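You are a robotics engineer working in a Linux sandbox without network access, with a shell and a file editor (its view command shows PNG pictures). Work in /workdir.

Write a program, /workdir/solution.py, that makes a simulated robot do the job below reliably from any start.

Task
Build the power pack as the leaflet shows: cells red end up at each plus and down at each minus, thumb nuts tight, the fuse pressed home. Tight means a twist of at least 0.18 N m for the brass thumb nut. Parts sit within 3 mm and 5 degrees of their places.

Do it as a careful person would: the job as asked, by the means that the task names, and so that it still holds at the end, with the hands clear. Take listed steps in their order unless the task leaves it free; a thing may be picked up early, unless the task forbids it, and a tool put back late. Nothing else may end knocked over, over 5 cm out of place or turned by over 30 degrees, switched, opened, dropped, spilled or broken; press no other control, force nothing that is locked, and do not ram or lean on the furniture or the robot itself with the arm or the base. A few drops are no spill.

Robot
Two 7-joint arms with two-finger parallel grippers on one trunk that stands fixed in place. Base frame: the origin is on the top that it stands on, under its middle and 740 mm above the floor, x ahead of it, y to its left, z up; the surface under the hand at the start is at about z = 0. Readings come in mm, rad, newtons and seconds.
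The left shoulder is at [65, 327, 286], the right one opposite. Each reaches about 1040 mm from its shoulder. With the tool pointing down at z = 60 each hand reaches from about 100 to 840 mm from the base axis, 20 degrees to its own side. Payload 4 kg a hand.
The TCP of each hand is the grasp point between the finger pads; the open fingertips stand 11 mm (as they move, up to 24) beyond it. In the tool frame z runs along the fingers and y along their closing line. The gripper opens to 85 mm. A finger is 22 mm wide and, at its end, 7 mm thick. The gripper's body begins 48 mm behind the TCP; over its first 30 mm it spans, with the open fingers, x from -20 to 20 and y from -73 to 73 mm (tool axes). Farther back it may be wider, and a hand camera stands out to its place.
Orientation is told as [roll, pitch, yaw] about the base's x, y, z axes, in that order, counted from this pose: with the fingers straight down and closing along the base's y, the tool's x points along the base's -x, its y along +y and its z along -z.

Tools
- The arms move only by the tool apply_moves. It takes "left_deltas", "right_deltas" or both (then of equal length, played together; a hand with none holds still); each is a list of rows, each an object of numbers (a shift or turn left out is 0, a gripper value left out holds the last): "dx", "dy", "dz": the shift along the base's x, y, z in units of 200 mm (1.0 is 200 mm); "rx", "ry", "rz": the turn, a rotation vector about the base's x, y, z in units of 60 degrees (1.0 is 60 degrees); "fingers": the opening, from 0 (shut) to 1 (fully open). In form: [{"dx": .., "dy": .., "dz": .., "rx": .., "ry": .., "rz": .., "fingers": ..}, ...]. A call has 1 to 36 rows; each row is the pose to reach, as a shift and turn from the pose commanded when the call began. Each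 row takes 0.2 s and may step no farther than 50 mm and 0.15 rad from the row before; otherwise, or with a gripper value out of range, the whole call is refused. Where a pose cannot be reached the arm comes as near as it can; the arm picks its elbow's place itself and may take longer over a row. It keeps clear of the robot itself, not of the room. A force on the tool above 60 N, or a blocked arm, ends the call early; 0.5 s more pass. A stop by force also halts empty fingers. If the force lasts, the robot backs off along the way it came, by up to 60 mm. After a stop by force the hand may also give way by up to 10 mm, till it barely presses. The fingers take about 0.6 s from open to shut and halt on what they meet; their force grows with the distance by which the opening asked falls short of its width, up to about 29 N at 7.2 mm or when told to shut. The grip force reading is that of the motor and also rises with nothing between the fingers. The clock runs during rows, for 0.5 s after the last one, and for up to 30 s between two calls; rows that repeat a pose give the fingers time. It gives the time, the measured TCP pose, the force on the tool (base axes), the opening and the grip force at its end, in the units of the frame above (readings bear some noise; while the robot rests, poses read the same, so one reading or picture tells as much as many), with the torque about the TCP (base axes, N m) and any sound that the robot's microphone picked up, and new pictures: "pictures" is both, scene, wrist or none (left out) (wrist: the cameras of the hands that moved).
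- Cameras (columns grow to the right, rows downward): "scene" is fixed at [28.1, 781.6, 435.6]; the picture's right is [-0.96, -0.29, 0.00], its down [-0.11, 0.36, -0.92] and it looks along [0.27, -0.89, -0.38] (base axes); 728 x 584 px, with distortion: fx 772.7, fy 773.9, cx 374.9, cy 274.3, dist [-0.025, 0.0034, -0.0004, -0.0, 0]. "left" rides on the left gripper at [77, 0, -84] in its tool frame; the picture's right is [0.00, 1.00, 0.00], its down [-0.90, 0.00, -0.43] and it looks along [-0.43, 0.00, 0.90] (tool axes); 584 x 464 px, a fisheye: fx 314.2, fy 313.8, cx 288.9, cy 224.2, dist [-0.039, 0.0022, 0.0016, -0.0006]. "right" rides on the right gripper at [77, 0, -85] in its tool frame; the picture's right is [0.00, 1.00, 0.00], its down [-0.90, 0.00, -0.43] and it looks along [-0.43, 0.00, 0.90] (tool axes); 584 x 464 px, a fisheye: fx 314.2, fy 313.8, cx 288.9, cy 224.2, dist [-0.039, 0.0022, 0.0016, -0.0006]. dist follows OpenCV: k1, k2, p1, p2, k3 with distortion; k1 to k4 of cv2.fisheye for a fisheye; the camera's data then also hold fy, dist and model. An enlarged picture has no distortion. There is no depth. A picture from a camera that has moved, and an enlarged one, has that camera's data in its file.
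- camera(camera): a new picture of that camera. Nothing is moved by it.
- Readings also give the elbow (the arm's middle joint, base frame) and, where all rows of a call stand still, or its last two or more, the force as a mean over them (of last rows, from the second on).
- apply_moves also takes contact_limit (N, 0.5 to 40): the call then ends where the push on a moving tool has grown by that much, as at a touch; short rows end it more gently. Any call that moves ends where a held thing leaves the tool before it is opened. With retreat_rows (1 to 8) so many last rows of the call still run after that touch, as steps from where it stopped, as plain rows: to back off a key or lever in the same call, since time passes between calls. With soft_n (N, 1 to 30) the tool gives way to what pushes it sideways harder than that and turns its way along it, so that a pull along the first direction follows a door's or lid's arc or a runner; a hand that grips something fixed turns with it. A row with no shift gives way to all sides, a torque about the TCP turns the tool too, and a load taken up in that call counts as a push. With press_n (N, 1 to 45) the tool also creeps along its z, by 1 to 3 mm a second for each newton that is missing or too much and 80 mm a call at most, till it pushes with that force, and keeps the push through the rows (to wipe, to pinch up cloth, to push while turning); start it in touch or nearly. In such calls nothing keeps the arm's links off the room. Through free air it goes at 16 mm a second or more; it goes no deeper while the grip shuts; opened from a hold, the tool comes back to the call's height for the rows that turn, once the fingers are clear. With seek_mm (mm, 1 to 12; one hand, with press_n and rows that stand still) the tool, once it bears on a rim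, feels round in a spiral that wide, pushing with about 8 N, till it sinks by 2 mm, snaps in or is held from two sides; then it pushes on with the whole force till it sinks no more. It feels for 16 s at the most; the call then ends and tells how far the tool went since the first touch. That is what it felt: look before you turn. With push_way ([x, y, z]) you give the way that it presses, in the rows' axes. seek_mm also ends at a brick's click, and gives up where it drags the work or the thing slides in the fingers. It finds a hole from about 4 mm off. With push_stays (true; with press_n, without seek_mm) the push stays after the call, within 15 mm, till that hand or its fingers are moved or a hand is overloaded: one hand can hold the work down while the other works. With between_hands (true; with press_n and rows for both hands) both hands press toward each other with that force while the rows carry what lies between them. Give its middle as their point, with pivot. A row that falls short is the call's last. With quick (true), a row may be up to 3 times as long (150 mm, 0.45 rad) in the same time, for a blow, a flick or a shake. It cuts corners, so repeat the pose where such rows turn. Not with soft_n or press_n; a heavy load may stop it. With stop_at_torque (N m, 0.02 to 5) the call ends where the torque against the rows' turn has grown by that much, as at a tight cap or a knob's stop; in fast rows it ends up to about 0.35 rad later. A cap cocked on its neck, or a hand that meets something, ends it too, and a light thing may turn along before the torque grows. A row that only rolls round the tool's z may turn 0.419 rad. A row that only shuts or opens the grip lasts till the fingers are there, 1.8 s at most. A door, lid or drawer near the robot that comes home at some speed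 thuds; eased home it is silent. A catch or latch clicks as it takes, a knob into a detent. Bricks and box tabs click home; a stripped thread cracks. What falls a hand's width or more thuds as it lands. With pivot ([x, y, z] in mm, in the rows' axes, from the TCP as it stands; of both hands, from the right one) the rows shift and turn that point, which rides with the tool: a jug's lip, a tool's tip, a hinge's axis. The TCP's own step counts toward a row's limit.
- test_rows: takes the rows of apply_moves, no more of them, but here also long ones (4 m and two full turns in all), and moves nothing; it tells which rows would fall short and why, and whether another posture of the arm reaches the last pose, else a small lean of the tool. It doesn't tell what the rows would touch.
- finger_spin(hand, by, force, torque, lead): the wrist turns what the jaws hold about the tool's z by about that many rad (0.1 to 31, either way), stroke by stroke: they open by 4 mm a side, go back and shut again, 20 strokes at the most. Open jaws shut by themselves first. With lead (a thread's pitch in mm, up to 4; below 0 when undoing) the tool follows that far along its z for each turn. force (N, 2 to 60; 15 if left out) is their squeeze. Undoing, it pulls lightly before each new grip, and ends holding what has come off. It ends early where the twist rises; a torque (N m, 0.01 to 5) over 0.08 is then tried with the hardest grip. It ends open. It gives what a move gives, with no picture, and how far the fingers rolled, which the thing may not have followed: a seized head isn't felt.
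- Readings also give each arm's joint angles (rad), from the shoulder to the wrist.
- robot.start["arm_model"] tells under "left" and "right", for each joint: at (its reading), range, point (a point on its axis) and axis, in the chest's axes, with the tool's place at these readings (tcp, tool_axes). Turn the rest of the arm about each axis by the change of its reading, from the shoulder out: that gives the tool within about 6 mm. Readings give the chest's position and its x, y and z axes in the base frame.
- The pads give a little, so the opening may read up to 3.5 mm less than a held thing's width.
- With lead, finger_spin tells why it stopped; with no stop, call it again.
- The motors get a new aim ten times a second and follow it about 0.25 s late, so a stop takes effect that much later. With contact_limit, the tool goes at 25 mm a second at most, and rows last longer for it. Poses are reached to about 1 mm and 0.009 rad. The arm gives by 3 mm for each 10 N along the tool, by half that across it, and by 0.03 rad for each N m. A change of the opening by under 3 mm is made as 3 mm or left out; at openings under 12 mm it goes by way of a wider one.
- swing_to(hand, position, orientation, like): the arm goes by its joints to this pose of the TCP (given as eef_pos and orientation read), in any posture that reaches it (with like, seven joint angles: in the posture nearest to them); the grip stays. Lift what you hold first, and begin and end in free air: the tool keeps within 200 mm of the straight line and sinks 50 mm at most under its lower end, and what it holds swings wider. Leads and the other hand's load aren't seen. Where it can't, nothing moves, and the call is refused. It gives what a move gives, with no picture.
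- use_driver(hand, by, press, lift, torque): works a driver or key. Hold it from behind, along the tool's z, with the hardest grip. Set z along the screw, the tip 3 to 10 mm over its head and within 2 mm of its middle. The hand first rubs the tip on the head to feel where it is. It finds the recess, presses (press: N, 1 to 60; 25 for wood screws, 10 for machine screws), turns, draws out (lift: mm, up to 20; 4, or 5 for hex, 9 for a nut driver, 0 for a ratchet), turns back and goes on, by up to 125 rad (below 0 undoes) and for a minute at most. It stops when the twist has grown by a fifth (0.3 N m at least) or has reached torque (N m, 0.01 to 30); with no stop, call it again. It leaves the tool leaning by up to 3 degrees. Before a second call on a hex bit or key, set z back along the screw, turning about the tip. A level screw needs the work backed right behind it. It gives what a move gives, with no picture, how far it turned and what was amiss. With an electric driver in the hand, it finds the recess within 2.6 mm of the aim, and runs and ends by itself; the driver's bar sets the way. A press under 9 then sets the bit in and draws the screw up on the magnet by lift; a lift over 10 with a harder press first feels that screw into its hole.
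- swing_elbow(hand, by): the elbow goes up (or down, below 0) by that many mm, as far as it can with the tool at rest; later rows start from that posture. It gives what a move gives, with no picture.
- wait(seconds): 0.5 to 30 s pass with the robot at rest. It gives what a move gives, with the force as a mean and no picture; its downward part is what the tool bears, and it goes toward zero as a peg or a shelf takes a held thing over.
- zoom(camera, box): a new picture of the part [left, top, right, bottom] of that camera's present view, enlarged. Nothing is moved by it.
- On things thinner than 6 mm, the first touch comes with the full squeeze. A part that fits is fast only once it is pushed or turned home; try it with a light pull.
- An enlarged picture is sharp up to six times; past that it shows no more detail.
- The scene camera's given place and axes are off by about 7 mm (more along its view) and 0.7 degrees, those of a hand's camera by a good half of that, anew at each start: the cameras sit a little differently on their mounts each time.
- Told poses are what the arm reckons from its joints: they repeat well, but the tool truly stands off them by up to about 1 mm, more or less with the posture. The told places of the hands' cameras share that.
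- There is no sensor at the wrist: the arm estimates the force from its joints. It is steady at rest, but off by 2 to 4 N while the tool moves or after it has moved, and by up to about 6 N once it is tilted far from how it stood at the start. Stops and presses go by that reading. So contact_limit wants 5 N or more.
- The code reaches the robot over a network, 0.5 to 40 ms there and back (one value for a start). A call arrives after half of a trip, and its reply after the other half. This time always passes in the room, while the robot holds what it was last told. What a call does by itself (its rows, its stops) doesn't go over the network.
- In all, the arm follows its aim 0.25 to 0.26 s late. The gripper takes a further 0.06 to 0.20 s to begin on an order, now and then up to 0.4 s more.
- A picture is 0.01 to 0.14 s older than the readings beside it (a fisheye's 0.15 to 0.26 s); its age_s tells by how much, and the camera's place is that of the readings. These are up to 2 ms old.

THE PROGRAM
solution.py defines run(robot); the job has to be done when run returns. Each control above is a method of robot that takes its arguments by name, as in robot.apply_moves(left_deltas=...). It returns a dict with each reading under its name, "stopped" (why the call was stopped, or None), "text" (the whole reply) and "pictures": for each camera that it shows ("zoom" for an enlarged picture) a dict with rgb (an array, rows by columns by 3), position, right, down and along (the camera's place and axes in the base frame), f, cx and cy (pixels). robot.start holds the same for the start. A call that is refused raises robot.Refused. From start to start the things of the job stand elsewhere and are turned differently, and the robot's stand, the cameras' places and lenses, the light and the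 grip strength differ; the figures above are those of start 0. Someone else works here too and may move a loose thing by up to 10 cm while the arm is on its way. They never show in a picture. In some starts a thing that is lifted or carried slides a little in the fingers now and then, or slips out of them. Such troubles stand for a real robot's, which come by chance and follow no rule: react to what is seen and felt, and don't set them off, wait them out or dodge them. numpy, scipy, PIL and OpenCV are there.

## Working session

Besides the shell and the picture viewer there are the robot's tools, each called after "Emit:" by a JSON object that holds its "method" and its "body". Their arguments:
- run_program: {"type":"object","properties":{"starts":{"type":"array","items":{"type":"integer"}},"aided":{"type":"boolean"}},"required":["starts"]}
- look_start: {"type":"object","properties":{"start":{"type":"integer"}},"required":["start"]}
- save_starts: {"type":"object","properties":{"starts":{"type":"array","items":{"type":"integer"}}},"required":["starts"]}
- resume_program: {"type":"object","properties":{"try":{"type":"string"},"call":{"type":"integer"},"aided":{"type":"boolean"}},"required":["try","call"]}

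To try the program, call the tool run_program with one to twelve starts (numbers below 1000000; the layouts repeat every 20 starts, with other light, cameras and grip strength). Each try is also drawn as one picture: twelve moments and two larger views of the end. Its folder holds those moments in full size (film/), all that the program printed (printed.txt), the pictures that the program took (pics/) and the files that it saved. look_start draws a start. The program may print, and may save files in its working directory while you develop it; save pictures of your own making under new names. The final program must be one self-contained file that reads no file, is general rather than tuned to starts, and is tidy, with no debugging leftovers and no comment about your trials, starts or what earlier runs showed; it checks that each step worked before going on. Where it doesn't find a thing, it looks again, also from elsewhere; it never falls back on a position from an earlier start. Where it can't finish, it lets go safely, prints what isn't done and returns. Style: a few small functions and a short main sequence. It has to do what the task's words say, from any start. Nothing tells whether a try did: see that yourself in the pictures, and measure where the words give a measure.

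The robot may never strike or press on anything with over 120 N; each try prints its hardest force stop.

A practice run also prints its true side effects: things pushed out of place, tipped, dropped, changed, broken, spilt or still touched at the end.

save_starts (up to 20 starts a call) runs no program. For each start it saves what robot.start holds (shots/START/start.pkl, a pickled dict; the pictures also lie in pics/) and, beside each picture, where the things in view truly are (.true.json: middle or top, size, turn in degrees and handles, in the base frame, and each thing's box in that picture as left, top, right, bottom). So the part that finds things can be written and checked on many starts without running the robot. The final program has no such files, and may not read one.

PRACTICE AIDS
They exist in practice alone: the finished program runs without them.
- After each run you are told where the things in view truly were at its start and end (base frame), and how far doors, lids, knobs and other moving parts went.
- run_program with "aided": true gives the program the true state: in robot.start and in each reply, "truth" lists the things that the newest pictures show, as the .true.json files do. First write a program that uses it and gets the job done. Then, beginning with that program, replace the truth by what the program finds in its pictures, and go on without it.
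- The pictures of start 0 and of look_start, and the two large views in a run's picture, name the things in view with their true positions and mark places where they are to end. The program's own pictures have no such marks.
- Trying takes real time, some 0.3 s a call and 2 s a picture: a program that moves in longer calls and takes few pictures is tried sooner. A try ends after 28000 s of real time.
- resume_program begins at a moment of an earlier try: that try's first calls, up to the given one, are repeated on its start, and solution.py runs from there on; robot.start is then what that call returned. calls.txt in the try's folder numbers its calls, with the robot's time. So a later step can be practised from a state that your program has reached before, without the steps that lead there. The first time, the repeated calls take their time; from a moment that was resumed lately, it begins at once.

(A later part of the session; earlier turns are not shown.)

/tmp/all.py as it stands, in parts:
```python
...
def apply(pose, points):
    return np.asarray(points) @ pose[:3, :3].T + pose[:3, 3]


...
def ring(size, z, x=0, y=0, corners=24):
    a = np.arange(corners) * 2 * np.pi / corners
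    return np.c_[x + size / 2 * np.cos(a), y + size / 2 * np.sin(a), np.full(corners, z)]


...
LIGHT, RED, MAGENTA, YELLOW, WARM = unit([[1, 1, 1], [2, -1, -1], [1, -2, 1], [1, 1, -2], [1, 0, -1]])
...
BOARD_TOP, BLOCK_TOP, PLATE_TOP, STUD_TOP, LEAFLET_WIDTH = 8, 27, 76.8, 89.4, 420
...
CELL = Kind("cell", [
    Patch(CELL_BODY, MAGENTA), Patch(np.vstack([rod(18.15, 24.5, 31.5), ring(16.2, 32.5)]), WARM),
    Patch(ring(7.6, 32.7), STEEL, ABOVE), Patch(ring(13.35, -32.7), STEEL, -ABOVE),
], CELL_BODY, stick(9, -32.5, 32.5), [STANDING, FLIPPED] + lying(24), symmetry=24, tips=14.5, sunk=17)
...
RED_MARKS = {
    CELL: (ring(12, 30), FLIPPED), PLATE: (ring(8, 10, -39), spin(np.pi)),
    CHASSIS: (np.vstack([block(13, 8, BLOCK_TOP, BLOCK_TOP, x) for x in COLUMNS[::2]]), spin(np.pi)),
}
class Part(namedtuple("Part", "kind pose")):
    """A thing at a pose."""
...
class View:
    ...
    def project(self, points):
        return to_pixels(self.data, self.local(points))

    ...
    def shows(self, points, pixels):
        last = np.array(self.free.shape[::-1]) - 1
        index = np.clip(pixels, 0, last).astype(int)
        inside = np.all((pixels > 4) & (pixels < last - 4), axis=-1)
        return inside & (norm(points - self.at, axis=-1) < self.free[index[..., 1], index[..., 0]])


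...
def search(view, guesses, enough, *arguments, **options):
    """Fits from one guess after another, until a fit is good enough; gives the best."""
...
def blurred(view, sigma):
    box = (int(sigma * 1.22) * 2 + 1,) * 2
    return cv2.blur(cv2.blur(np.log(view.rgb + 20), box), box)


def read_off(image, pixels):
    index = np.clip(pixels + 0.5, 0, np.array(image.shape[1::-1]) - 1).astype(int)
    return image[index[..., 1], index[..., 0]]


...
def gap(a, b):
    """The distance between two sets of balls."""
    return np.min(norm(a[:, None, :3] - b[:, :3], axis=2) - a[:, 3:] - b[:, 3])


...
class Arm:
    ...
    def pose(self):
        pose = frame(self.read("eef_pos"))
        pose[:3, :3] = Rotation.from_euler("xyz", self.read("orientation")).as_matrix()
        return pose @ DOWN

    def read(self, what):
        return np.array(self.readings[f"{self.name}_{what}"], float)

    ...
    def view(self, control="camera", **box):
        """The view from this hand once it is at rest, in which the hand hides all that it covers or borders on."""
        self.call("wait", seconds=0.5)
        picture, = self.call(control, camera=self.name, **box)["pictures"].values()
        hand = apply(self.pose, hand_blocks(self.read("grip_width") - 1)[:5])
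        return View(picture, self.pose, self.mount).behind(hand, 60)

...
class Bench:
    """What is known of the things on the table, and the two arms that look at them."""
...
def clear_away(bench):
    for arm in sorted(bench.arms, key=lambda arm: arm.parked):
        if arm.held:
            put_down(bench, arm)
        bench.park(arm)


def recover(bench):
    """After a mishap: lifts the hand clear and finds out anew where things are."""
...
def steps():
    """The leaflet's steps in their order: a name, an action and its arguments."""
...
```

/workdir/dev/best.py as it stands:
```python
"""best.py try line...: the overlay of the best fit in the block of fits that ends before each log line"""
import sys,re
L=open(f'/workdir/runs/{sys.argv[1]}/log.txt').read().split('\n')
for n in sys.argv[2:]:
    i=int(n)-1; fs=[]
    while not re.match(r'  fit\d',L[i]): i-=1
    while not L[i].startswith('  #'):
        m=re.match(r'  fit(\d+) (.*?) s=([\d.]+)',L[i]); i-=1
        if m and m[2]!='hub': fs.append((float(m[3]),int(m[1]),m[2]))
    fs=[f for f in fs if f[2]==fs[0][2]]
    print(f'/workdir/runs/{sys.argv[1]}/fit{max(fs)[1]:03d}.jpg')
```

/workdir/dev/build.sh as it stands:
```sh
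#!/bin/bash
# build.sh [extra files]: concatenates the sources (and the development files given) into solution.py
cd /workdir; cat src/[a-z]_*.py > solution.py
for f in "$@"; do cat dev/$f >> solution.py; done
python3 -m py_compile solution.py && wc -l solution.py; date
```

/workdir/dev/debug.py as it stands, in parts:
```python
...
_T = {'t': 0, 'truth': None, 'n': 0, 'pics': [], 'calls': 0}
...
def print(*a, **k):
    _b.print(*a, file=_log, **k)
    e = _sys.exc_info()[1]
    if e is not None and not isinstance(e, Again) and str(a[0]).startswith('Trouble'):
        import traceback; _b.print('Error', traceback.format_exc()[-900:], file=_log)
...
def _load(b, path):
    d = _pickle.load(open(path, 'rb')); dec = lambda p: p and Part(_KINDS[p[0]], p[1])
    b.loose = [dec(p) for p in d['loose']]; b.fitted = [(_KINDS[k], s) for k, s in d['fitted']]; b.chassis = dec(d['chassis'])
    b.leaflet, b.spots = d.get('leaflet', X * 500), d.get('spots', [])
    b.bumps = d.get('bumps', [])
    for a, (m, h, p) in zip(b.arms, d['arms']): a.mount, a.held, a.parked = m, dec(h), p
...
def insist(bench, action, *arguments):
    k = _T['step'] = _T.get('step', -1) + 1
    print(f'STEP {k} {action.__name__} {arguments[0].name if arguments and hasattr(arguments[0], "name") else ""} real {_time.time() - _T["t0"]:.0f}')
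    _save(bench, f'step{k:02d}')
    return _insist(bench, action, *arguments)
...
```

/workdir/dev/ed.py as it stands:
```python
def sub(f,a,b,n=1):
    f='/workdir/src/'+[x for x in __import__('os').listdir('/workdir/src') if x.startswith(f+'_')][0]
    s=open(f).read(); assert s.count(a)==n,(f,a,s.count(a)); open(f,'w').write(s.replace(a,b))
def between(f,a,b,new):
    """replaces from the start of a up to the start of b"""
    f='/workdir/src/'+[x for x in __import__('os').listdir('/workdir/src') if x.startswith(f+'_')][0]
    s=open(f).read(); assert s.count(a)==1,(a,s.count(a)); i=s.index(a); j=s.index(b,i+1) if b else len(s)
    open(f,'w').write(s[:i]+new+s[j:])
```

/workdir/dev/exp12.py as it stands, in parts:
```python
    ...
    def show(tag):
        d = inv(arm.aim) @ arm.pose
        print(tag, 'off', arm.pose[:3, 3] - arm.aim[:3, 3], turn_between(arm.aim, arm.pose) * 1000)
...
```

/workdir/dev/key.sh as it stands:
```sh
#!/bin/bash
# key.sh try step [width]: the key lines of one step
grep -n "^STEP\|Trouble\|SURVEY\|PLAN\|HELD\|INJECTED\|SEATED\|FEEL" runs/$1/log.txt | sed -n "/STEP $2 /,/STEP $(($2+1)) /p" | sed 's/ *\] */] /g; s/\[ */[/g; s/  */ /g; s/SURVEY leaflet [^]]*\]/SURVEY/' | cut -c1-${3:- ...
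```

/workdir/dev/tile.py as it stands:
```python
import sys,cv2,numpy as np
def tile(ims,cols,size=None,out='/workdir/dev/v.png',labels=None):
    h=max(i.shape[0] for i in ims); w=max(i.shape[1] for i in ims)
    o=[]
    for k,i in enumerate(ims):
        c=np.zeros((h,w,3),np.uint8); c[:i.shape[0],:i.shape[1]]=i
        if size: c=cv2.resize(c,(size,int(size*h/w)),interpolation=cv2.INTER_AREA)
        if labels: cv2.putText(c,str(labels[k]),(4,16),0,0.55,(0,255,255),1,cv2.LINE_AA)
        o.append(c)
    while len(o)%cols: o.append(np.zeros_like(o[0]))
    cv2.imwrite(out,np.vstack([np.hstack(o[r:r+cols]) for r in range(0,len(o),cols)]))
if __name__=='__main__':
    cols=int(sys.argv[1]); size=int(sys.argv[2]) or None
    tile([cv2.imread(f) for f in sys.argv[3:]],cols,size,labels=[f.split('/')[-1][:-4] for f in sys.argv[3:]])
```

```bash
cd /workdir; cat > dev/exp16.py <<'E'
def run(robot):
    t = float(robot.start['time'])
    n, step = min({1497: (121, 14), 1950: (125, 14), 2122: (129, 14), 555: (124, 8), 1320: (128, 8)}.items(), key=lambda e: abs(e[0] - t))[1]
    bench = Bench(robot); _load(bench, f'/workdir/runs/042_start{n}/step{step:02d}.pkl'); bench.surveys = 2
    first = _pickle.load(open(f'/workdir/runs/042_start{n}/step01.pkl', 'rb'))
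    bench.bumps = [(*p, 4) for k, q in first['loose'] if k == 'cell' and abs(q[2, 2]) > .9 for p in ring(20, BOARD_TOP + 12, *q[:2, 3], 8)]
    for a in bench.arms: a.parked = abs(a.pose[1, 3]) > 550
    _T['step'] = step - 1
    if step == 14: recover(bench)
    _b.print('result', insist(bench, *list(steps())[step][1:]), 'attempt', bench.attempt)
    clear_away(bench)
E
dev/build.sh debug.py exp16.py
```

```text
1612 solution.py
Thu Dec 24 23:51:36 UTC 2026
```

Emit:
{"method": "resume_program", "body": {"try": "042_start124", "call": 320, "aided": true}}

```text
start 124: the program ran to its end; ended at 970 s after 109 calls; force stops 0; side effects: none; picture: runs/043_start124/film.png
truly, at the start (base frame, mm): power pack chassis middle [221.0, -39.0, 45.0], turned 168.0 degrees; pack cell middle [213.0, 261.0, 41.0], turned 16.0 degrees; pack cell middle [265.0, 196.0, 41.0], turned -86.0 degrees; pack cell middle [310.0, 270.0, 41.0], turned -86.0 degrees; pack cell middle [315.0, 200.0, 41.0], turned -86.0 degrees; pack cell middle [360.0, 273.0, 41.0], turned -86.0 degrees; pack cell middle [365.0, 203.0, 41.0], turned -86.0 degrees; pack cell middle [410.0, 277.0, 41.0], turned -86.0 degrees; pack cell middle [415.0, 207.0, 41.0], turned -86.0 degrees; contact plate middle [412.0, -272.0, 28.0], turned -91.0 degrees; spacer tube middle [318.0, -220.0, 42.0], turned -91.0 degrees; spacer tube middle [316.0, -320.0, 42.0], turned -91.0 degrees; brass thumb nut middle [202.0, -138.0, 9.0], turned -52.0 degrees; brass thumb nut middle [201.0, -374.0, 16.0], turned -93.0 degrees; yellow fuse middle [187.0, -214.0, 13.0], turned 111.0 degrees; power pack leaflet middle [610.0, -10.0, 133.0], turned -90.0 degrees
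truly, at the end (base frame, mm): power pack chassis middle [221.0, -39.0, 45.0], turned 168.0 degrees; pack cell middle [206.0, -55.0, 40.0], turned 3.0 degrees; pack cell middle [181.0, -49.0, 40.0], turned -176.0 degrees; pack cell middle [189.0, -15.0, 40.0], turned -89.0 degrees; pack cell middle [229.0, -59.0, 40.0], turned -140.0 degrees; pack cell middle [254.0, -65.0, 40.0], turned -129.0 degrees; pack cell middle [262.0, -30.0, 40.0], turned -54.0 degrees; pack cell middle [237.0, -25.0, 40.0], turned 153.0 degrees; pack cell middle [213.0, -20.0, 40.0], turned -100.0 degrees; contact plate middle [412.0, -272.0, 28.0], turned -91.0 degrees; spacer tube middle [318.0, -220.0, 42.0], turned -91.0 degrees; spacer tube middle [316.0, -320.0, 42.0], turned -91.0 degrees; brass thumb nut middle [202.0, -138.0, 9.0], turned -52.0 degrees; brass thumb nut middle [201.0, -374.0, 16.0], turned -93.0 degrees; blue work shirt middle [296.0, 640.0, 41.0], its own corners (two of the hem, then the upper outer ends) [[340.0, 776.0, 2.0], [314.0, 640.0, 1.0], [220.0, 726.0, 3.0], [374.0, 710.0, 1.0]], the middle of its top edge [288.0, 502.0, 9.0], 13% lying open
result True attempt 1
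```

Emit:
{"method": "resume_program", "body": {"try": "042_start128", "call": 568, "aided": true}}

```text
start 128: the program ran to its end; ended at 1770 s after 144 calls; force stops 0; side effects: none; picture: runs/044_start128/film.png
truly, at the start (base frame, mm): power pack chassis middle [367.0, -23.0, 45.0], turned -69.0 degrees; pack cell middle [224.0, 274.0, 41.0], turned 28.0 degrees; pack cell middle [258.0, 218.0, 41.0], turned -85.0 degrees; pack cell middle [302.0, 292.0, 41.0], turned -85.0 degrees; pack cell middle [307.0, 222.0, 41.0], turned -85.0 degrees; pack cell middle [352.0, 296.0, 41.0], turned -85.0 degrees; pack cell middle [357.0, 226.0, 41.0], turned -85.0 degrees; pack cell middle [402.0, 300.0, 41.0], turned -85.0 degrees; pack cell middle [407.0, 230.0, 41.0], turned -85.0 degrees; contact plate middle [430.0, -266.0, 28.0], turned -90.0 degrees; spacer tube middle [335.0, -216.0, 42.0], turned -90.0 degrees; spacer tube middle [335.0, -316.0, 42.0], turned -90.0 degrees; brass thumb nut middle [228.0, -156.0, 16.0], turned -133.0 degrees; brass thumb nut middle [236.0, -316.0, 16.0], turned -100.0 degrees; yellow fuse middle [210.0, -264.0, 13.0], turned -142.0 degrees; power pack leaflet middle [602.0, 20.0, 133.0], turned -90.0 degrees
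truly, at the end (base frame, mm): power pack chassis middle [368.0, -24.0, 45.0], turned -68.0 degrees; pack cell middle [370.0, 17.0, 40.0], turned 74.0 degrees; pack cell middle [399.0, -53.0, 40.0], turned 80.0 degrees; pack cell middle [380.0, -6.0, 40.0], turned -102.0 degrees; pack cell middle [346.0, -20.0, 40.0], turned -92.0 degrees; pack cell middle [355.0, -42.0, 40.0], turned -54.0 degrees; pack cell middle [393.0, 255.0, 17.0], turned -22.0 degrees; pack cell middle [389.0, -29.0, 40.0], turned 67.0 degrees; pack cell middle [337.0, 4.0, 40.0], turned -82.0 degrees; contact plate middle [430.0, -266.0, 28.0], turned -90.0 degrees; spacer tube middle [335.0, -216.0, 42.0], turned -90.0 degrees; spacer tube middle [335.0, -316.0, 42.0], turned -90.0 degrees; brass thumb nut middle [228.0, -156.0, 16.0], turned -133.0 degrees; brass thumb nut middle [236.0, -316.0, 16.0], turned -100.0 degrees; yellow fuse middle [210.0, -264.0, 13.0], turned -142.0 degrees; blue work shirt middle [296.0, 641.0, 41.0], its own corners (two of the hem, then the upper outer ends) [[340.0, 776.0, 2.0], [314.0, 640.0, 1.0], [220.0, 726.0, 3.0], [374.0, 710.0, 1.0]], the middle of its top edge [288.0, 502.0, 9.0], 13% lying open
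result True attempt 2
```

Emit:
{"method": "resume_program", "body": {"try": "042_start121", "call": 690, "aided": true}}

```text
start 121: the program ran to its end; ended at 1675 s after 103 calls; force stops 0; side effects: none; picture: runs/045_start121/film.png
truly, at the start (base frame, mm): power pack chassis middle [274.0, -62.0, 45.0], turned -48.0 degrees; pack cell middle [205.0, 240.0, 41.0], turned -113.0 degrees; pack cell middle [254.0, 174.0, 41.0], turned -89.0 degrees; pack cell middle [303.0, 245.0, 41.0], turned -89.0 degrees; pack cell middle [304.0, 175.0, 41.0], turned -89.0 degrees; pack cell middle [353.0, 246.0, 41.0], turned -89.0 degrees; pack cell middle [354.0, 176.0, 41.0], turned -89.0 degrees; pack cell middle [403.0, 247.0, 41.0], turned -89.0 degrees; pack cell middle [456.0, 164.0, 41.0], turned 24.0 degrees; contact plate middle [430.0, -316.0, 28.0], turned -90.0 degrees; spacer tube middle [335.0, -266.0, 42.0], turned -90.0 degrees; spacer tube middle [335.0, -366.0, 42.0], turned -90.0 degrees; brass thumb nut middle [247.0, -213.0, 16.0], turned 113.0 degrees; brass thumb nut middle [199.0, -394.0, 16.0], turned 137.0 degrees; yellow fuse middle [208.0, -312.0, 13.0], turned -55.0 degrees; pack parts board middle [335.0, -316.0, 14.0], turned -90.0 degrees
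truly, at the end (base frame, mm): power pack chassis middle [275.0, -62.0, 45.0], turned -50.0 degrees; pack cell middle [269.0, -83.0, 40.0], turned -120.0 degrees; pack cell middle [285.0, -102.0, 40.0], turned -94.0 degrees; pack cell middle [313.0, -79.0, 40.0], turned -142.0 degrees; pack cell middle [253.0, -64.0, 40.0], turned 164.0 degrees; pack cell middle [297.0, -60.0, 40.0], turned 42.0 degrees; pack cell middle [237.0, -44.0, 40.0], turned -93.0 degrees; pack cell middle [281.0, -41.0, 40.0], turned -96.0 degrees; pack cell middle [265.0, -21.0, 40.0], turned 126.0 degrees; contact plate middle [274.0, -62.0, 81.0], turned -51.0 degrees; spacer tube middle [231.0, -9.0, 38.0], turned -94.0 degrees; brass thumb nut middle [231.0, -9.0, 84.0], turned -47.0 degrees; brass thumb nut middle [318.0, -114.0, 84.0], turned 88.0 degrees; yellow fuse middle [275.0, -63.0, 93.0], turned -50.0 degrees; blue work shirt middle [296.0, 591.0, 41.0], its own corners (two of the hem, then the upper outer ends) [[340.0, 726.0, 2.0], [314.0, 590.0, 1.0], [220.0, 676.0, 3.0], [374.0, 660.0, 1.0]], the middle of its top edge [288.0, 452.0, 9.0], 13% lying open
result True attempt 0
```

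```bash
cd /workdir; dev/key.sh 044_start128 8 170 | head -40
```

```text
1:STEP 8 install cell real 317
3: PLAN cell [395. 255. 17.15] [398.8 -53.29 39.73] None 0.1s 
6: PLAN cell [395. 255. 17.15] [200. -40. 36.5] ('left', 39.64, 'lean', 42, 42) 6.2s 
129:Trouble: the cell is not where it was.
144:SURVEY spots 29 [('cont', 434, -268, 1), ('cell', 355, 127, 0), ('fuse', 207, -260, 0), ('thum', 237, -317, 1), ('thum', 230, -155, 1), ('spac', 335, -215, 1), ('spac
145: PLAN cell [355. 127.5 17.15] [398.51 -52.47 40.24] None 0.2s 
146: PLAN cell [355. 127.5 17.15] [200. -80. 36.5] ('right', 14.49, 'lean', 42, 48) 14.0s 
195: PLAN cell [351.94 128.12 9.15] [398.51 -52.47 40.24] None 0.2s 
196: PLAN cell [351.94 128.12 9.15] [200. -80. 36.5] ('right', 15.22, 'lean', 42, 48) 14.3s 
202: FEEL left 8.7
204:Trouble: the fingers did not close on the cell.
217:SURVEY spots 29 [('cont', 438, -268, 1), ('cell', 352, 127, 0), ('fuse', 207, -260, 0), ('thum', 235, -315, 1), ('thum', 227, -155, 1), ('spac', 335, -215, 1), ('spac
218: PLAN cell [352.5 127.5 17.15] [398.62 -52.11 40.45] None 0.1s 
221: PLAN cell [352.5 127.5 17.15] [200. -80. 36.5] ('right', 21.05, 'lean', 0, 15) 11.8s 
272: PLAN cell [352.55 127.7 9.15] [398.62 -52.11 40.45] None 0.1s 
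273: PLAN cell [352.55 127.7 9.15] [200. -80. 36.5] ('right', 21.06, 'lean', 10, 10) 9.9s 
279: FEEL left -0.1
296: HELD cell s=0.70 d [-0.5 -0.97 -0.29] turn [-0.1 0. 0.1] 
300: FEEL left 4.4
303: PLAN cell [259.19 -79.99 9.52] [398.62 -52.11 40.45] None 0.2s 
305: PLAN cell [259.19 -79.99 9.52] [200. -40. 36.5] ('left', 16.05, 'lean', 42, 48) 15.0s 
355: PLAN cell [258.23 -75.83 9.17] [398.62 -52.11 40.45] None 0.1s 
356: PLAN cell [258.23 -75.83 9.17] [200. -20. 36.5] ('left', 15.58, 'lean', 42, 48) 10.3s 
361: FEEL left 0.5
378: HELD cell s=0.72 d [-0.33 -0.18 0.] turn [-0.1 -0. 0.1] 
382: FEEL left 4.5
385: PLAN cell [199.47 -80.57 33.06] [398.62 -52.11 40.45] ('left', 1.61, 'lean', 0, 0) 1.9s 
418: PLAN cell [199.29 -80.3 32.54] [398.62 -52.11 40.45] ('left', 1.19, 'lean', 0, 0) 2.0s 
423: FEEL left -0.1
440: HELD cell s=0.69 d [-0.23 0.03 -0.16] turn [0.2 -0. 0.] 
457: HELD cell s=0.65 d [0.03 -0.01 -0.04] turn [-0. -0. 0.] 
461: FEEL left 2.1
467: SEATED cell True at [398.61 -52.38 39.99] down truth pack cell [399.0, -53.0, 40.0] 180
```

```bash
cd /workdir; grep -n "SEATED\|^STEP\|INJECTED\|Trouble" runs/042_start128/log.txt | head -42 | sed 's/  */ /g' | cut -c1-130
```

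```text
1:STEP 0 set_up real 2
62:STEP 1 install cell real 345
126: INJECTED: the held thing left the tool cell [342.87 97.45 189.01]
127:Trouble: the left hand did not get there: injected drop.
227: SEATED cell True at [336.98 5.55 40.61] up truth pack cell [337.0, 5.0, 40.0] 0
228:STEP 2 install cell real 621
311: SEATED cell True at [370.39 18.31 40.4 ] up truth pack cell [370.0, 18.0, 40.0] 0
312:STEP 3 install cell real 658
356: INJECTED: the held thing left the tool cell [357.67 226.29 138.93]
384:Trouble: the cell is not in the fingers as it was.
520:Trouble: the cell is not where it was.
616: SEATED cell True at [355.28 -41.15 40.63] up truth pack cell [355.0, -40.0, 40.0] 0
617:STEP 4 install cell real 1427
670:Trouble: the fingers did not close on the cell.
831:Trouble: the robot refused: row 15 steps farther than a row can; nothing moved.
922: SEATED cell True at [388.89 -28.02 40.19] up truth pack cell [389.0, -28.0, 40.0] 0
923:STEP 5 install cell real 2390
1007: SEATED cell True at [346.42 -17.67 40.36] down truth pack cell [346.0, -18.0, 40.0] 180
1008:STEP 6 install cell real 2412
1068: INJECTED: the held thing left the tool cell [357.73 35.66 187.89]
1069:Trouble: the right hand did not get there: injected drop.
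1206:Trouble: the cell is not where it was.
1301: SEATED cell True at [379.93 -4.82 40.74] down truth pack cell [379.0, -4.0, 40.0] 180
1302:STEP 7 install cell real 2669
1391:Trouble: the cell is not in the fingers as it was.
1565: SEATED cell True at [365.26 -66.37 39.93] down truth pack cell [364.0, -65.0, 40.0] 180
1566:STEP 8 install cell real 2875
1629:Trouble: the fingers did not close on the cell.
1645:Trouble: no cell is within reach.
1721:Trouble: the fingers did not close on the cell.
1763:Trouble: the cell is not where it was.
1837:Trouble: the fingers did not close on the cell.
1853:Trouble: no cell is within reach.
1928:Trouble: the fingers did not close on the cell.
2001:Trouble: the fingers did not close on the cell.
2070:Trouble: no cell is within reach.
2147:Trouble: the fingers did not close on the cell.
2221:Trouble: the fingers did not close on the cell.
2237:Trouble: no cell is within reach.
2304:Trouble: the fingers did not close on the cell.
2378:Trouble: the fingers did not close on the cell.
2379:STEP 9 clear_away real 4329
```

```bash
cd /workdir; python3 dev/best.py 044_start128 129 | xargs python3 dev/tile.py 1 600; sed -n 7,128p runs/044_start128/log.txt | grep -v "^  fit" | cut -c1-150;  sed -n 7,128p runs/044_start128/log.txt | grep "^  fit" | sort -t= -k2 -r | head -3 | cut -c1-140
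```

```text
  #6 1326.6 l apply n13  p[413.1 319.2  89.2] o[  -0.1  -42.  -105. ] F[ 1.6  1.1 -1. ] M[-0.22 -0.24 -0.11] w85.1/0.1 q[ 2.1 -1.   2.2  1.9  0.1  1. 
  RED cell 0.08 n24 TURNED
  fit12 cell s=0.63 at[394.   255.05  17.42] d[-1.    0.05  0.27] turn[ 0.4  0.3 -6.4] z[0.37 0.93 0.  ]
  fit11 cell s=0.63 at[393.97 254.97  17.38] d[0.12 0.42 0.15] turn[0.3 0.1 0.1] z[0.37 0.93 0.  ]
  fit23 cell s=0.63 at[393.97 254.96  17.38] d[0.13 0.43 0.15] turn[0.3 0.1 0.1] z[0.37 0.93 0.  ]
```

View /workdir/dev/v.png

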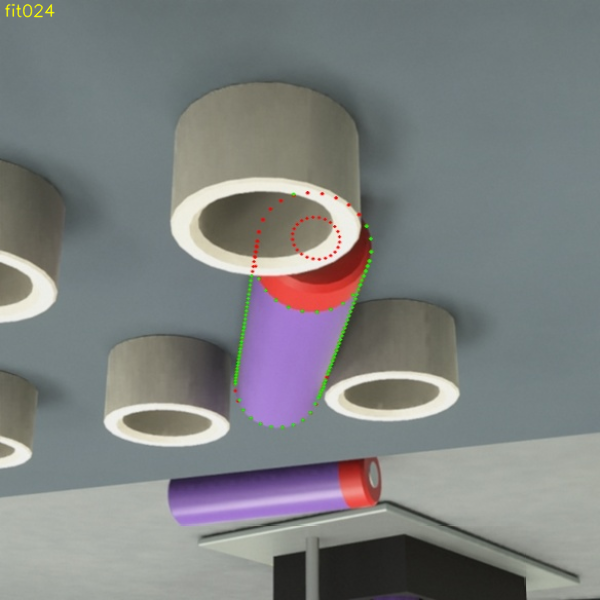

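```bash
cd /workdir; sed -n 7,128p runs/044_start128/log.txt | sed -n '/RED/,$p' | cut -c1-110 | awk 'NR<16'; grep -A14 "TURNED" runs/04[12]_*/log.txt | grep -c TURNED; python3 - <<'E'
import glob,re
for f in sorted(glob.glob('/workdir/runs/04[12]_*/log.txt')):
    L=open(f).read().split('\n')
    for i,l in enumerate(L):
        if 'TURNED' in l and 'chassis' not in l:
            def best(step):
                j=i+step; s=[]
                while L[j].startswith('  fit'): s.append(float(re.search(r's=([\d.]+)',L[j])[1])); j+=step
                return max(s or [0])
            print(f[-15:-8],l.strip(),best(-1),best(1))
E
```

```text
  RED cell 0.08 n24 TURNED
  fit109 cell s=0.53 at[393.9  254.66  17.2 ] d[0.09 0.26 0.03] turn[ 0. -0.  0.] z[-0.37 -0.93 -0.  ]
  fit110 cell s=0.48 at[395.06 257.69  17.29] d[1.25 3.29 0.12] turn[-0.  -0.  -8.5] z[-0.37 -0.93 -0.  ]
  fit111 cell s=0.52 at[393.89 254.65  17.2 ] d[0.08 0.25 0.03] turn[ 0.  -0.   8.6] z[-0.37 -0.93 -0.  ]
  fit112 cell s=0.48 at[395.07 257.71  17.3 ] d[-1.74  3.31  0.13] turn[-0.  -0.   0.1] z[-0.37 -0.93 -0.  ]
  fit113 cell s=0.48 at[395.08 257.77  17.33] d[-0.23  0.77  0.16] turn[ 0.  -0.   0.1] z[-0.37 -0.93 -0.  ]
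  fit114 cell s=0.48 at[395.08 257.74  17.32] d[2.77 0.74 0.15] turn[-0.  -0.   0.1] z[-0.37 -0.93 -0.  ]
  fit115 cell s=0.52 at[393.88 254.62  17.19] d[3.07 0.22 0.02] turn[ 0. -0.  0.] z[-0.37 -0.93 -0.  ]
  fit116 cell s=0.52 at[393.85 254.52  17.16] d[ 1.54  2.72 -0.01] turn[ 0. -0.  0.] z[-0.37 -0.93 -0.  ]
  fit117 cell s=0.52 at[393.87 254.56  17.17] d[-1.45  2.76  0.01] turn[ 0. -0.  0.] z[-0.37 -0.93 -0.  ]
  fit118 cell s=0.53 at[393.88 254.59  17.17] d[-0.01 -0.02  0.  ] turn[ 0. -0. -0.] z[-0.37 -0.93 -0.  ]
  fit119 cell s=0.53 at[394.68 256.67  17.26] d[0.78 2.01 0.06] turn[-1.1  0.7 -0.3] z[-0.37 -0.93  0.02]
  fit120 cell s=0.53 at[394.66 256.61  17.23] d[0.85 2.21 0.07] turn[-1.2  0.5 -0.3] z[-0.37 -0.93  0.02]
8
tart105 RED contact plate 1.03 n24 TURNED 0.94 0.94
tart114 RED cell 0.02 n24 TURNED 0.27 0.26
tart124 RED cell 0.82 n24 TURNED 0.53 0.48
tart126 RED contact plate 0.01 n24 TURNED 0.95 0.95
tart128 RED cell 0.16 n24 TURNED 0.37 0.37
tart128 RED cell 0.74 n24 TURNED 0.59 0.5
tart128 RED cell -0.01 n24 TURNED 0.15 0.23
```

```bash
cd /workdir; cat > /tmp/e8.py <<'E'
import sys; sys.path.insert(0,'/workdir/dev')
from ed import *
between('c','def way_round(','def gap(','''def redness(view, points):
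    """How red some points look; not a number where too few of them show."""
    pixels = view.project(points)
    shown = view.shows(points, pixels)
    return np.median(read_off(blurred(view, 1), pixels[shown]) @ RED) if shown.mean() > 1 / 3 else np.nan


def way_round(view, part):
    """Of a part and its look-alike, turned end for end, the one that is red where the picture is."""
    if part.kind not in RED_MARKS:
        return part
    marks, turn = RED_MARKS[part.kind]
    twins = part, Part(part.kind, part.pose @ turn)
    nearer, farther = sorted(twins, key=lambda twin: norm(apply(twin.pose, marks) - view.at))
    near_red, far_red = (redness(view, apply(twin.pose, marks)) for twin in (nearer, farther))
    if near_red > 0.3:
        return nearer
    shows_one_end = part.kind is CELL and part.upright
    return farther if (near_red <= 0.3 if shows_one_end else far_red > 0.3) else part


''')
E
python3 /tmp/e8.py; python3 - <<'E'
s=open('/workdir/dev/exp16.py').read()
s=s.replace("    clear_away(bench)","    if n == 128:\n        bench.fitted = [f for f in bench.fitted if norm(f[1][:2, 3] - (37.5, -18)) > 1]; recover(bench); _T['step'] = 6\n        _b.print('result', insist(bench, *list(steps())[7][1:]), 'attempt', bench.attempt)\n    clear_away(bench)")
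open('/workdir/dev/exp16.py','w').write(s)
E
dev/build.sh debug.py exp16.py
```

```text
1621 solution.py
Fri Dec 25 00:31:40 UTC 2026
```

Emit:
{"method": "resume_program", "body": {"try": "042_start128", "call": 568, "aided": true}}

```text
start 128: the program ran to its end; ended at 2186 s after 286 calls; force stops 0; side effects: none; picture: runs/046_start128/film.png
truly, at the start (base frame, mm): power pack chassis middle [367.0, -23.0, 45.0], turned -69.0 degrees; pack cell middle [224.0, 274.0, 41.0], turned 28.0 degrees; pack cell middle [258.0, 218.0, 41.0], turned -85.0 degrees; pack cell middle [302.0, 292.0, 41.0], turned -85.0 degrees; pack cell middle [307.0, 222.0, 41.0], turned -85.0 degrees; pack cell middle [352.0, 296.0, 41.0], turned -85.0 degrees; pack cell middle [357.0, 226.0, 41.0], turned -85.0 degrees; pack cell middle [402.0, 300.0, 41.0], turned -85.0 degrees; pack cell middle [407.0, 230.0, 41.0], turned -85.0 degrees; contact plate middle [430.0, -266.0, 28.0], turned -90.0 degrees; spacer tube middle [335.0, -216.0, 42.0], turned -90.0 degrees; spacer tube middle [335.0, -316.0, 42.0], turned -90.0 degrees; brass thumb nut middle [228.0, -156.0, 16.0], turned -133.0 degrees; brass thumb nut middle [236.0, -316.0, 16.0], turned -100.0 degrees; yellow fuse middle [210.0, -264.0, 13.0], turned -142.0 degrees; power pack leaflet middle [602.0, 20.0, 133.0], turned -90.0 degrees
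truly, at the end (base frame, mm): power pack chassis middle [368.0, -24.0, 45.0], turned -68.0 degrees; pack cell middle [370.0, 17.0, 40.0], turned 74.0 degrees; pack cell middle [365.0, -66.0, 40.0], turned 45.0 degrees; pack cell middle [380.0, -6.0, 40.0], turned -102.0 degrees; pack cell middle [346.0, -20.0, 40.0], turned -92.0 degrees; pack cell middle [355.0, -42.0, 40.0], turned -54.0 degrees; pack cell middle [399.0, -52.0, 40.0], turned 97.0 degrees; pack cell middle [389.0, -29.0, 40.0], turned 67.0 degrees; pack cell middle [337.0, 4.0, 40.0], turned -82.0 degrees; contact plate middle [430.0, -266.0, 28.0], turned -90.0 degrees; spacer tube middle [335.0, -216.0, 42.0], turned -90.0 degrees; spacer tube middle [335.0, -316.0, 42.0], turned -90.0 degrees; brass thumb nut middle [228.0, -156.0, 16.0], turned -133.0 degrees; brass thumb nut middle [236.0, -316.0, 16.0], turned -100.0 degrees; yellow fuse middle [210.0, -264.0, 13.0], turned -142.0 degrees; blue work shirt middle [296.0, 641.0, 41.0], its own corners (two of the hem, then the upper outer ends) [[340.0, 776.0, 2.0], [314.0, 640.0, 1.0], [220.0, 726.0, 3.0], [374.0, 710.0, 1.0]], the middle of its top edge [288.0, 502.0, 9.0], 13% lying open
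result True attempt 1
result True attempt 1
```

Emit:
{"method": "resume_program", "body": {"try": "042_start125", "call": 879, "aided": true}}

```text
start 125: the program ran to its end; ended at 2086 s after 76 calls; force stops 0; side effects: none; picture: runs/047_start125/film.png
truly, at the start (base frame, mm): power pack chassis middle [329.0, -46.0, 45.0], turned 77.0 degrees; pack cell middle [256.0, 238.0, 41.0], turned -92.0 degrees; pack cell middle [254.0, 168.0, 41.0], turned -92.0 degrees; pack cell middle [306.0, 237.0, 41.0], turned -92.0 degrees; pack cell middle [304.0, 167.0, 41.0], turned -92.0 degrees; pack cell middle [356.0, 236.0, 41.0], turned -92.0 degrees; pack cell middle [354.0, 166.0, 41.0], turned -92.0 degrees; pack cell middle [406.0, 234.0, 41.0], turned -92.0 degrees; pack cell middle [469.0, 142.0, 41.0], turned -90.0 degrees; contact plate middle [429.0, -295.0, 28.0], turned -88.0 degrees; spacer tube middle [332.0, -249.0, 42.0], turned -88.0 degrees; spacer tube middle [336.0, -349.0, 42.0], turned -88.0 degrees; brass thumb nut middle [242.0, -232.0, 16.0], turned -88.0 degrees; brass thumb nut middle [197.0, -360.0, 16.0], turned 21.0 degrees; yellow fuse middle [232.0, -271.0, 13.0], turned -164.0 degrees; power pack leaflet middle [616.0, -79.0, 133.0], turned -90.0 degrees
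truly, at the end (base frame, mm): power pack chassis middle [330.0, -44.0, 45.0], turned 77.0 degrees; pack cell middle [316.0, -28.0, 40.0], turned -47.0 degrees; pack cell middle [310.0, -52.0, 40.0], turned -99.0 degrees; pack cell middle [322.0, -3.0, 40.0], turned -92.0 degrees; pack cell middle [339.0, -85.0, 40.0], turned -88.0 degrees; pack cell middle [304.0, -76.0, 40.0], turned -14.0 degrees; contact plate middle [330.0, -43.0, 81.0], turned 76.0 degrees; spacer tube middle [314.0, -110.0, 38.0], turned -113.0 degrees; spacer tube middle [346.0, 22.0, 38.0], turned 31.0 degrees; brass thumb nut middle [346.0, 22.0, 84.0], turned -130.0 degrees; brass thumb nut middle [314.0, -110.0, 84.0], turned 5.0 degrees; yellow fuse middle [330.0, -44.0, 93.0], turned -105.0 degrees; blue work shirt middle [296.0, 591.0, 41.0], its own corners (two of the hem, then the upper outer ends) [[340.0, 726.0, 2.0], [314.0, 590.0, 1.0], [220.0, 676.0, 3.0], [374.0, 660.0, 1.0]], the middle of its top edge [288.0, 452.0, 9.0], 13% lying open
result True attempt 0
```

Emit:
{"method": "resume_program", "body": {"try": "042_start129", "call": 924, "aided": true}}

```text
start 129: the program ran to its end; ended at 2791 s after 421 calls; force stops 0; side effects: none; picture: runs/048_start129/film.png
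truly, at the start (base frame, mm): power pack chassis middle [304.0, 20.0, 45.0], turned 34.0 degrees; pack cell middle [262.0, 306.0, 41.0], turned -94.0 degrees; pack cell middle [257.0, 236.0, 41.0], turned -94.0 degrees; pack cell middle [312.0, 302.0, 41.0], turned -94.0 degrees; pack cell middle [307.0, 232.0, 41.0], turned -94.0 degrees; pack cell middle [362.0, 299.0, 41.0], turned -94.0 degrees; pack cell middle [357.0, 229.0, 41.0], turned -94.0 degrees; pack cell middle [412.0, 295.0, 41.0], turned -94.0 degrees; pack cell middle [460.0, 206.0, 41.0], turned 32.0 degrees; contact plate middle [408.0, -265.0, 28.0], turned -89.0 degrees; spacer tube middle [312.0, -217.0, 42.0], turned -89.0 degrees; spacer tube middle [314.0, -317.0, 42.0], turned -89.0 degrees; brass thumb nut middle [210.0, -223.0, 16.0], turned -61.0 degrees; brass thumb nut middle [196.0, -366.0, 16.0], turned 27.0 degrees; yellow fuse middle [190.0, -263.0, 13.0], turned 29.0 degrees; power pack leaflet middle [610.0, -10.0, 133.0], turned -90.0 degrees
truly, at the end (base frame, mm): power pack chassis middle [304.0, 20.0, 45.0], turned 32.0 degrees; pack cell middle [305.0, 42.0, 40.0], turned -92.0 degrees; pack cell middle [326.0, 55.0, 40.0], turned 114.0 degrees; pack cell middle [284.0, 28.0, 40.0], turned -105.0 degrees; pack cell middle [263.0, 15.0, 40.0], turned 64.0 degrees; contact plate middle [304.0, 20.0, 81.0], turned 32.0 degrees; spacer tube middle [246.0, -16.0, 38.0], turned -94.0 degrees; spacer tube middle [361.0, 56.0, 38.0], turned -18.0 degrees; brass thumb nut middle [362.0, 56.0, 84.0], turned -86.0 degrees; brass thumb nut middle [246.0, -16.0, 84.0], turned -14.0 degrees; yellow fuse middle [304.0, 20.0, 93.0], turned 33.0 degrees; blue work shirt middle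 [296.0, 640.0, 41.0], its own corners (two of the hem, then the upper outer ends) [[340.0, 776.0, 2.0], [314.0, 640.0, 1.0], [220.0, 726.0, 3.0], [374.0, 710.0, 1.0]], the middle of its top edge [288.0, 502.0, 9.0], 13% lying open
result True attempt 8
```

```bash
cd /workdir; dev/key.sh 046_start128 8 130 | grep -v "None" | head -14; echo; (grep -n "SURVEY" runs/048_start129/log.txt | head -1; dev/key.sh 048_start129 14 130) | grep -v "None" | head -70
```

```text
1:STEP 8 install cell real 2
6: PLAN cell [395. 255. 17.15] [200. -40. 36.5] ('left', 39.64, 'lean', 42, 42) 6.3s 
120: PLAN cell [393.37 253.77 17.16] [200. -40. 36.5] ('left', 37.26, 'lean', 42, 42) 7.5s 
125: FEEL left 0.9
142: HELD cell s=0.65 d [0.14 0.45 0.48] turn [-0.5 -0.2 0.6] 
146: FEEL left 4.0
157: PLAN cell [199.57 -40.12 9.15] [200. 40. 36.5] ('left', 21.18, 'lean', 0, 15) 15.2s 
215: PLAN cell [199.16 -39.22 9.17] [200. 40. 36.5] ('left', 20.79, 'lean', 0, 15) 18.0s 
221: FEEL left -0.3
238: HELD cell s=0.69 d [-0.44 0.05 -0.12] turn [-0. 0.2 0.1] 
242: FEEL left 4.3
248: PLAN cell [239.84 -40.68 9.48] [200. 20. 36.5] ('left', 20.76, 'lean', 10, 18) 14.3s 
300: PLAN cell [239.44 -40.53 9.15] [200. 20. 36.5] ('left', 20.76, 'lean', 10, 18) 12.3s 
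305: FEEL left -0.1

14:SURVEY leaflet [520. -24.   0.] spots 6 [('fuse', 185, -252, 1)]
15:STEP 14 fit_fuse real 792
18: PLAN fuse [185. -252.5 27.7] [304.03 20.12 97.78] ('left', 1.42, 'lean', 0, 0) 6.0s 
59: PLAN fuse [183.27 -256.74 19.74] [304.03 20.12 97.78] ('left', 0.49, 'lean', 0, 0) 0.5s 
64: FEEL left 0.3
93: HELD fuse s=0.32 d [-0.23 0.14 -0.09] turn [0.1 -0.1 -0.1] 
94:Trouble: the fuse is not in the fingers as it was.
128: HELD fuse s=0.18 d [-0.02 0.11 0.01] turn [-0. -0. 0.] 
129:Trouble: the fuse is not in the fingers as it was.
137: FEEL left 1.0
140: PLAN fuse [380.54 -80.22 16.74] [304.16 19.87 97.86] ('left', 0.28, 'lean', 0, 0) 0.3s 
199: PLAN fuse [380.91 -80.55 10.36] [304.16 19.87 97.86] ('left', 0.28, 'lean', 0, 0) 0.6s 
204: FEEL left -0.4
233: HELD fuse s=0.53 d [-1.06 -0.53 -0.82] turn [0.1 0. -0.1] 
250: HELD fuse s=0.56 d [0.05 -0.07 -0.09] turn [-0. -0.1 -0.] 
254: FEEL left -0.1
258: FEEL left -0.1
262: FEEL left 0.2
266: FEEL left 0.1
270: FEEL left -0.2
274: FEEL left 0.1
279: FEEL left -0.2
283: FEEL left 0.1
287: FEEL left 0.0
291: FEEL left -0.1
295: FEEL left 0.1
299: FEEL left 0.3
303: FEEL left -0.2
307: FEEL left -0.0
309:Trouble: the fuse does not find its slot.
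331: HELD fuse s=0.66 d [0.04 0.01 -0.12] turn [-0. -0.1 -0.] 
335: FEEL left 0.1
341: FEEL left 0.9
345: FEEL left 0.2
349: FEEL left 0.2
353: FEEL left 0.2
357: FEEL left 0.1
361: FEEL left 0.3
365: FEEL left 0.2
369: FEEL left 0.4
375: FEEL left 0.3
379: FEEL left 0.4
383: FEEL left 0.3
387: FEEL left 0.1
391: FEEL left 0.2
393:Trouble: the fuse does not find its slot.
401: FEEL left -0.5
404: PLAN fuse [419.45 -79.8 15.2] [304.08 20.13 97.67] ('left', 0.28, 'lean', 0, 0) 0.3s 
471: FEEL left -0.6
473:Trouble: no fuse is within reach.
485:SURVEY spots 2 [('fuse', 392, -50, 1)] 
486: PLAN fuse [392.5 -50. 27.7] [303.08 20.93 97.97] ('left', 0.72, 'lean', 0, 0) 5.4s 
545: FEEL left -0.3
547:Trouble: no fuse is within reach.
561:SURVEY spots 5 [('fuse', 367, -32, 1)] 
562: PLAN fuse [367.5 -32.5 27.7] [303.68 20.04 97.75] ('right', 0.82, 'lean', 0, 0) 4.0s 
629: FEEL left 1.5
631:Trouble: no fuse is within reach.
645:SURVEY spots 8 [('fuse', 355, -27, 0)] 
646: PLAN fuse [355. -27.5 12.3] [304.04 20.01 97.94] ('right', 13.3, 'lean', 42, 48) 4.0s 
706: PLAN fuse [349.88 -26.65 4.3] [304.04 20.01 97.94] ('right', 13.68, 'lean', 42, 48) 0.7s 
712: FEEL left -0.1
729: HELD fuse s=0.78 d [-2.42 -0.06 -1.06] turn [0.2 0. -0.3] 
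754: HELD fuse s=0.84 d [2.47 0.17 4.41] turn [-0.1 0.2 0.1] 
759: FEEL left 5.4
765: FEEL left 5.4
770: FEEL left 5.5
775: FEEL left 4.8
781: FEEL left 8.1
786: FEEL left 4.3
```

```bash
cd /workdir; sed -n 20,58p runs/048_start129/log.txt | cut -c1-130 | awk '{k=$NF $(NF-1) $(NF-2)} {print}' | sort -t= -k2 -r | awk 'NR<=4 || /-1\. *\]/' | head -12; echo; sed -n 141,198p runs/048_start129/log.txt | grep "^  fit" | sort -t= -k2 -r | awk 'NR<=3 || /-1\. *\]/' | head -6| cut -c1-130;  python3 dev/best.py 048_start129 59 94 199 234 545 629 | xargs python3 dev/tile.py 3 500
```

```text
  fit18 fuse s=0.88 at[ 182.75 -257.54   17.74] d[ 0.02 -0.04 -0.3 ] turn[ 0.2 -0.5  0.1] z[ 0.01  0.   -1.  ]
  fit13 fuse s=0.87 at[ 183.29 -256.72   19.79] d[-1.71 -2.22 -7.91] turn[0.  0.  0.5] z[ 0. -0.  1.]
  fit10 fuse s=0.87 at[ 183.27 -256.74   19.74] d[ 1.27 -4.24 -7.96] turn[0.  0.  0.5] z[ 0. -0.  1.]
  fit17 fuse s=0.86 at[ 182.89 -257.3    18.6 ] d[-0.    0.02 -0.  ] turn[ 0. -0. -0.] z[ 0.  0. -1.]
  fit16 fuse s=0.86 at[ 182.74 -257.5    18.04] d[-0.26 -1.   -0.56] turn[ 0. -0.  2.] z[ 0.  0. -1.]

  fit112 fuse s=0.85 at[380.89 -80.1    9.99] d[-0.01  0.44 -0.37] turn[2.  0.1 0. ] z[-0.   -0.03  1.  ]
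  fit158 fuse s=0.85 at[380.89 -80.09  10.01] d[ 0.    0.46 -0.45] turn[ 1.9 -0.1 -0. ] z[-0.   -0.03  1.  ]
  fit135 fuse s=0.82 at[381.   -79.11  10.54] d[0.13 0.81 1.6 ] turn[ 4.  -0.7 -0.2] z[ 0.01  0.07 -1.  ]
  fit132 fuse s=0.81 at[380.87 -79.95   9.01] d[1.83 2.87 1.4 ] turn[-0.  -0.   0.1] z[ 0. -0. -1.]
  fit127 fuse s=0.81 at[380.87 -79.92   8.94] d[0.33 0.3  1.33] turn[-0.  -0.   8.6] z[ 0. -0. -1.]
  fit133 fuse s=0.79 at[380.88 -79.95   9.02] d[-1.16  2.87  1.41] turn[-0.  -0.   0.1] z[ 0. -0. -1.]
```

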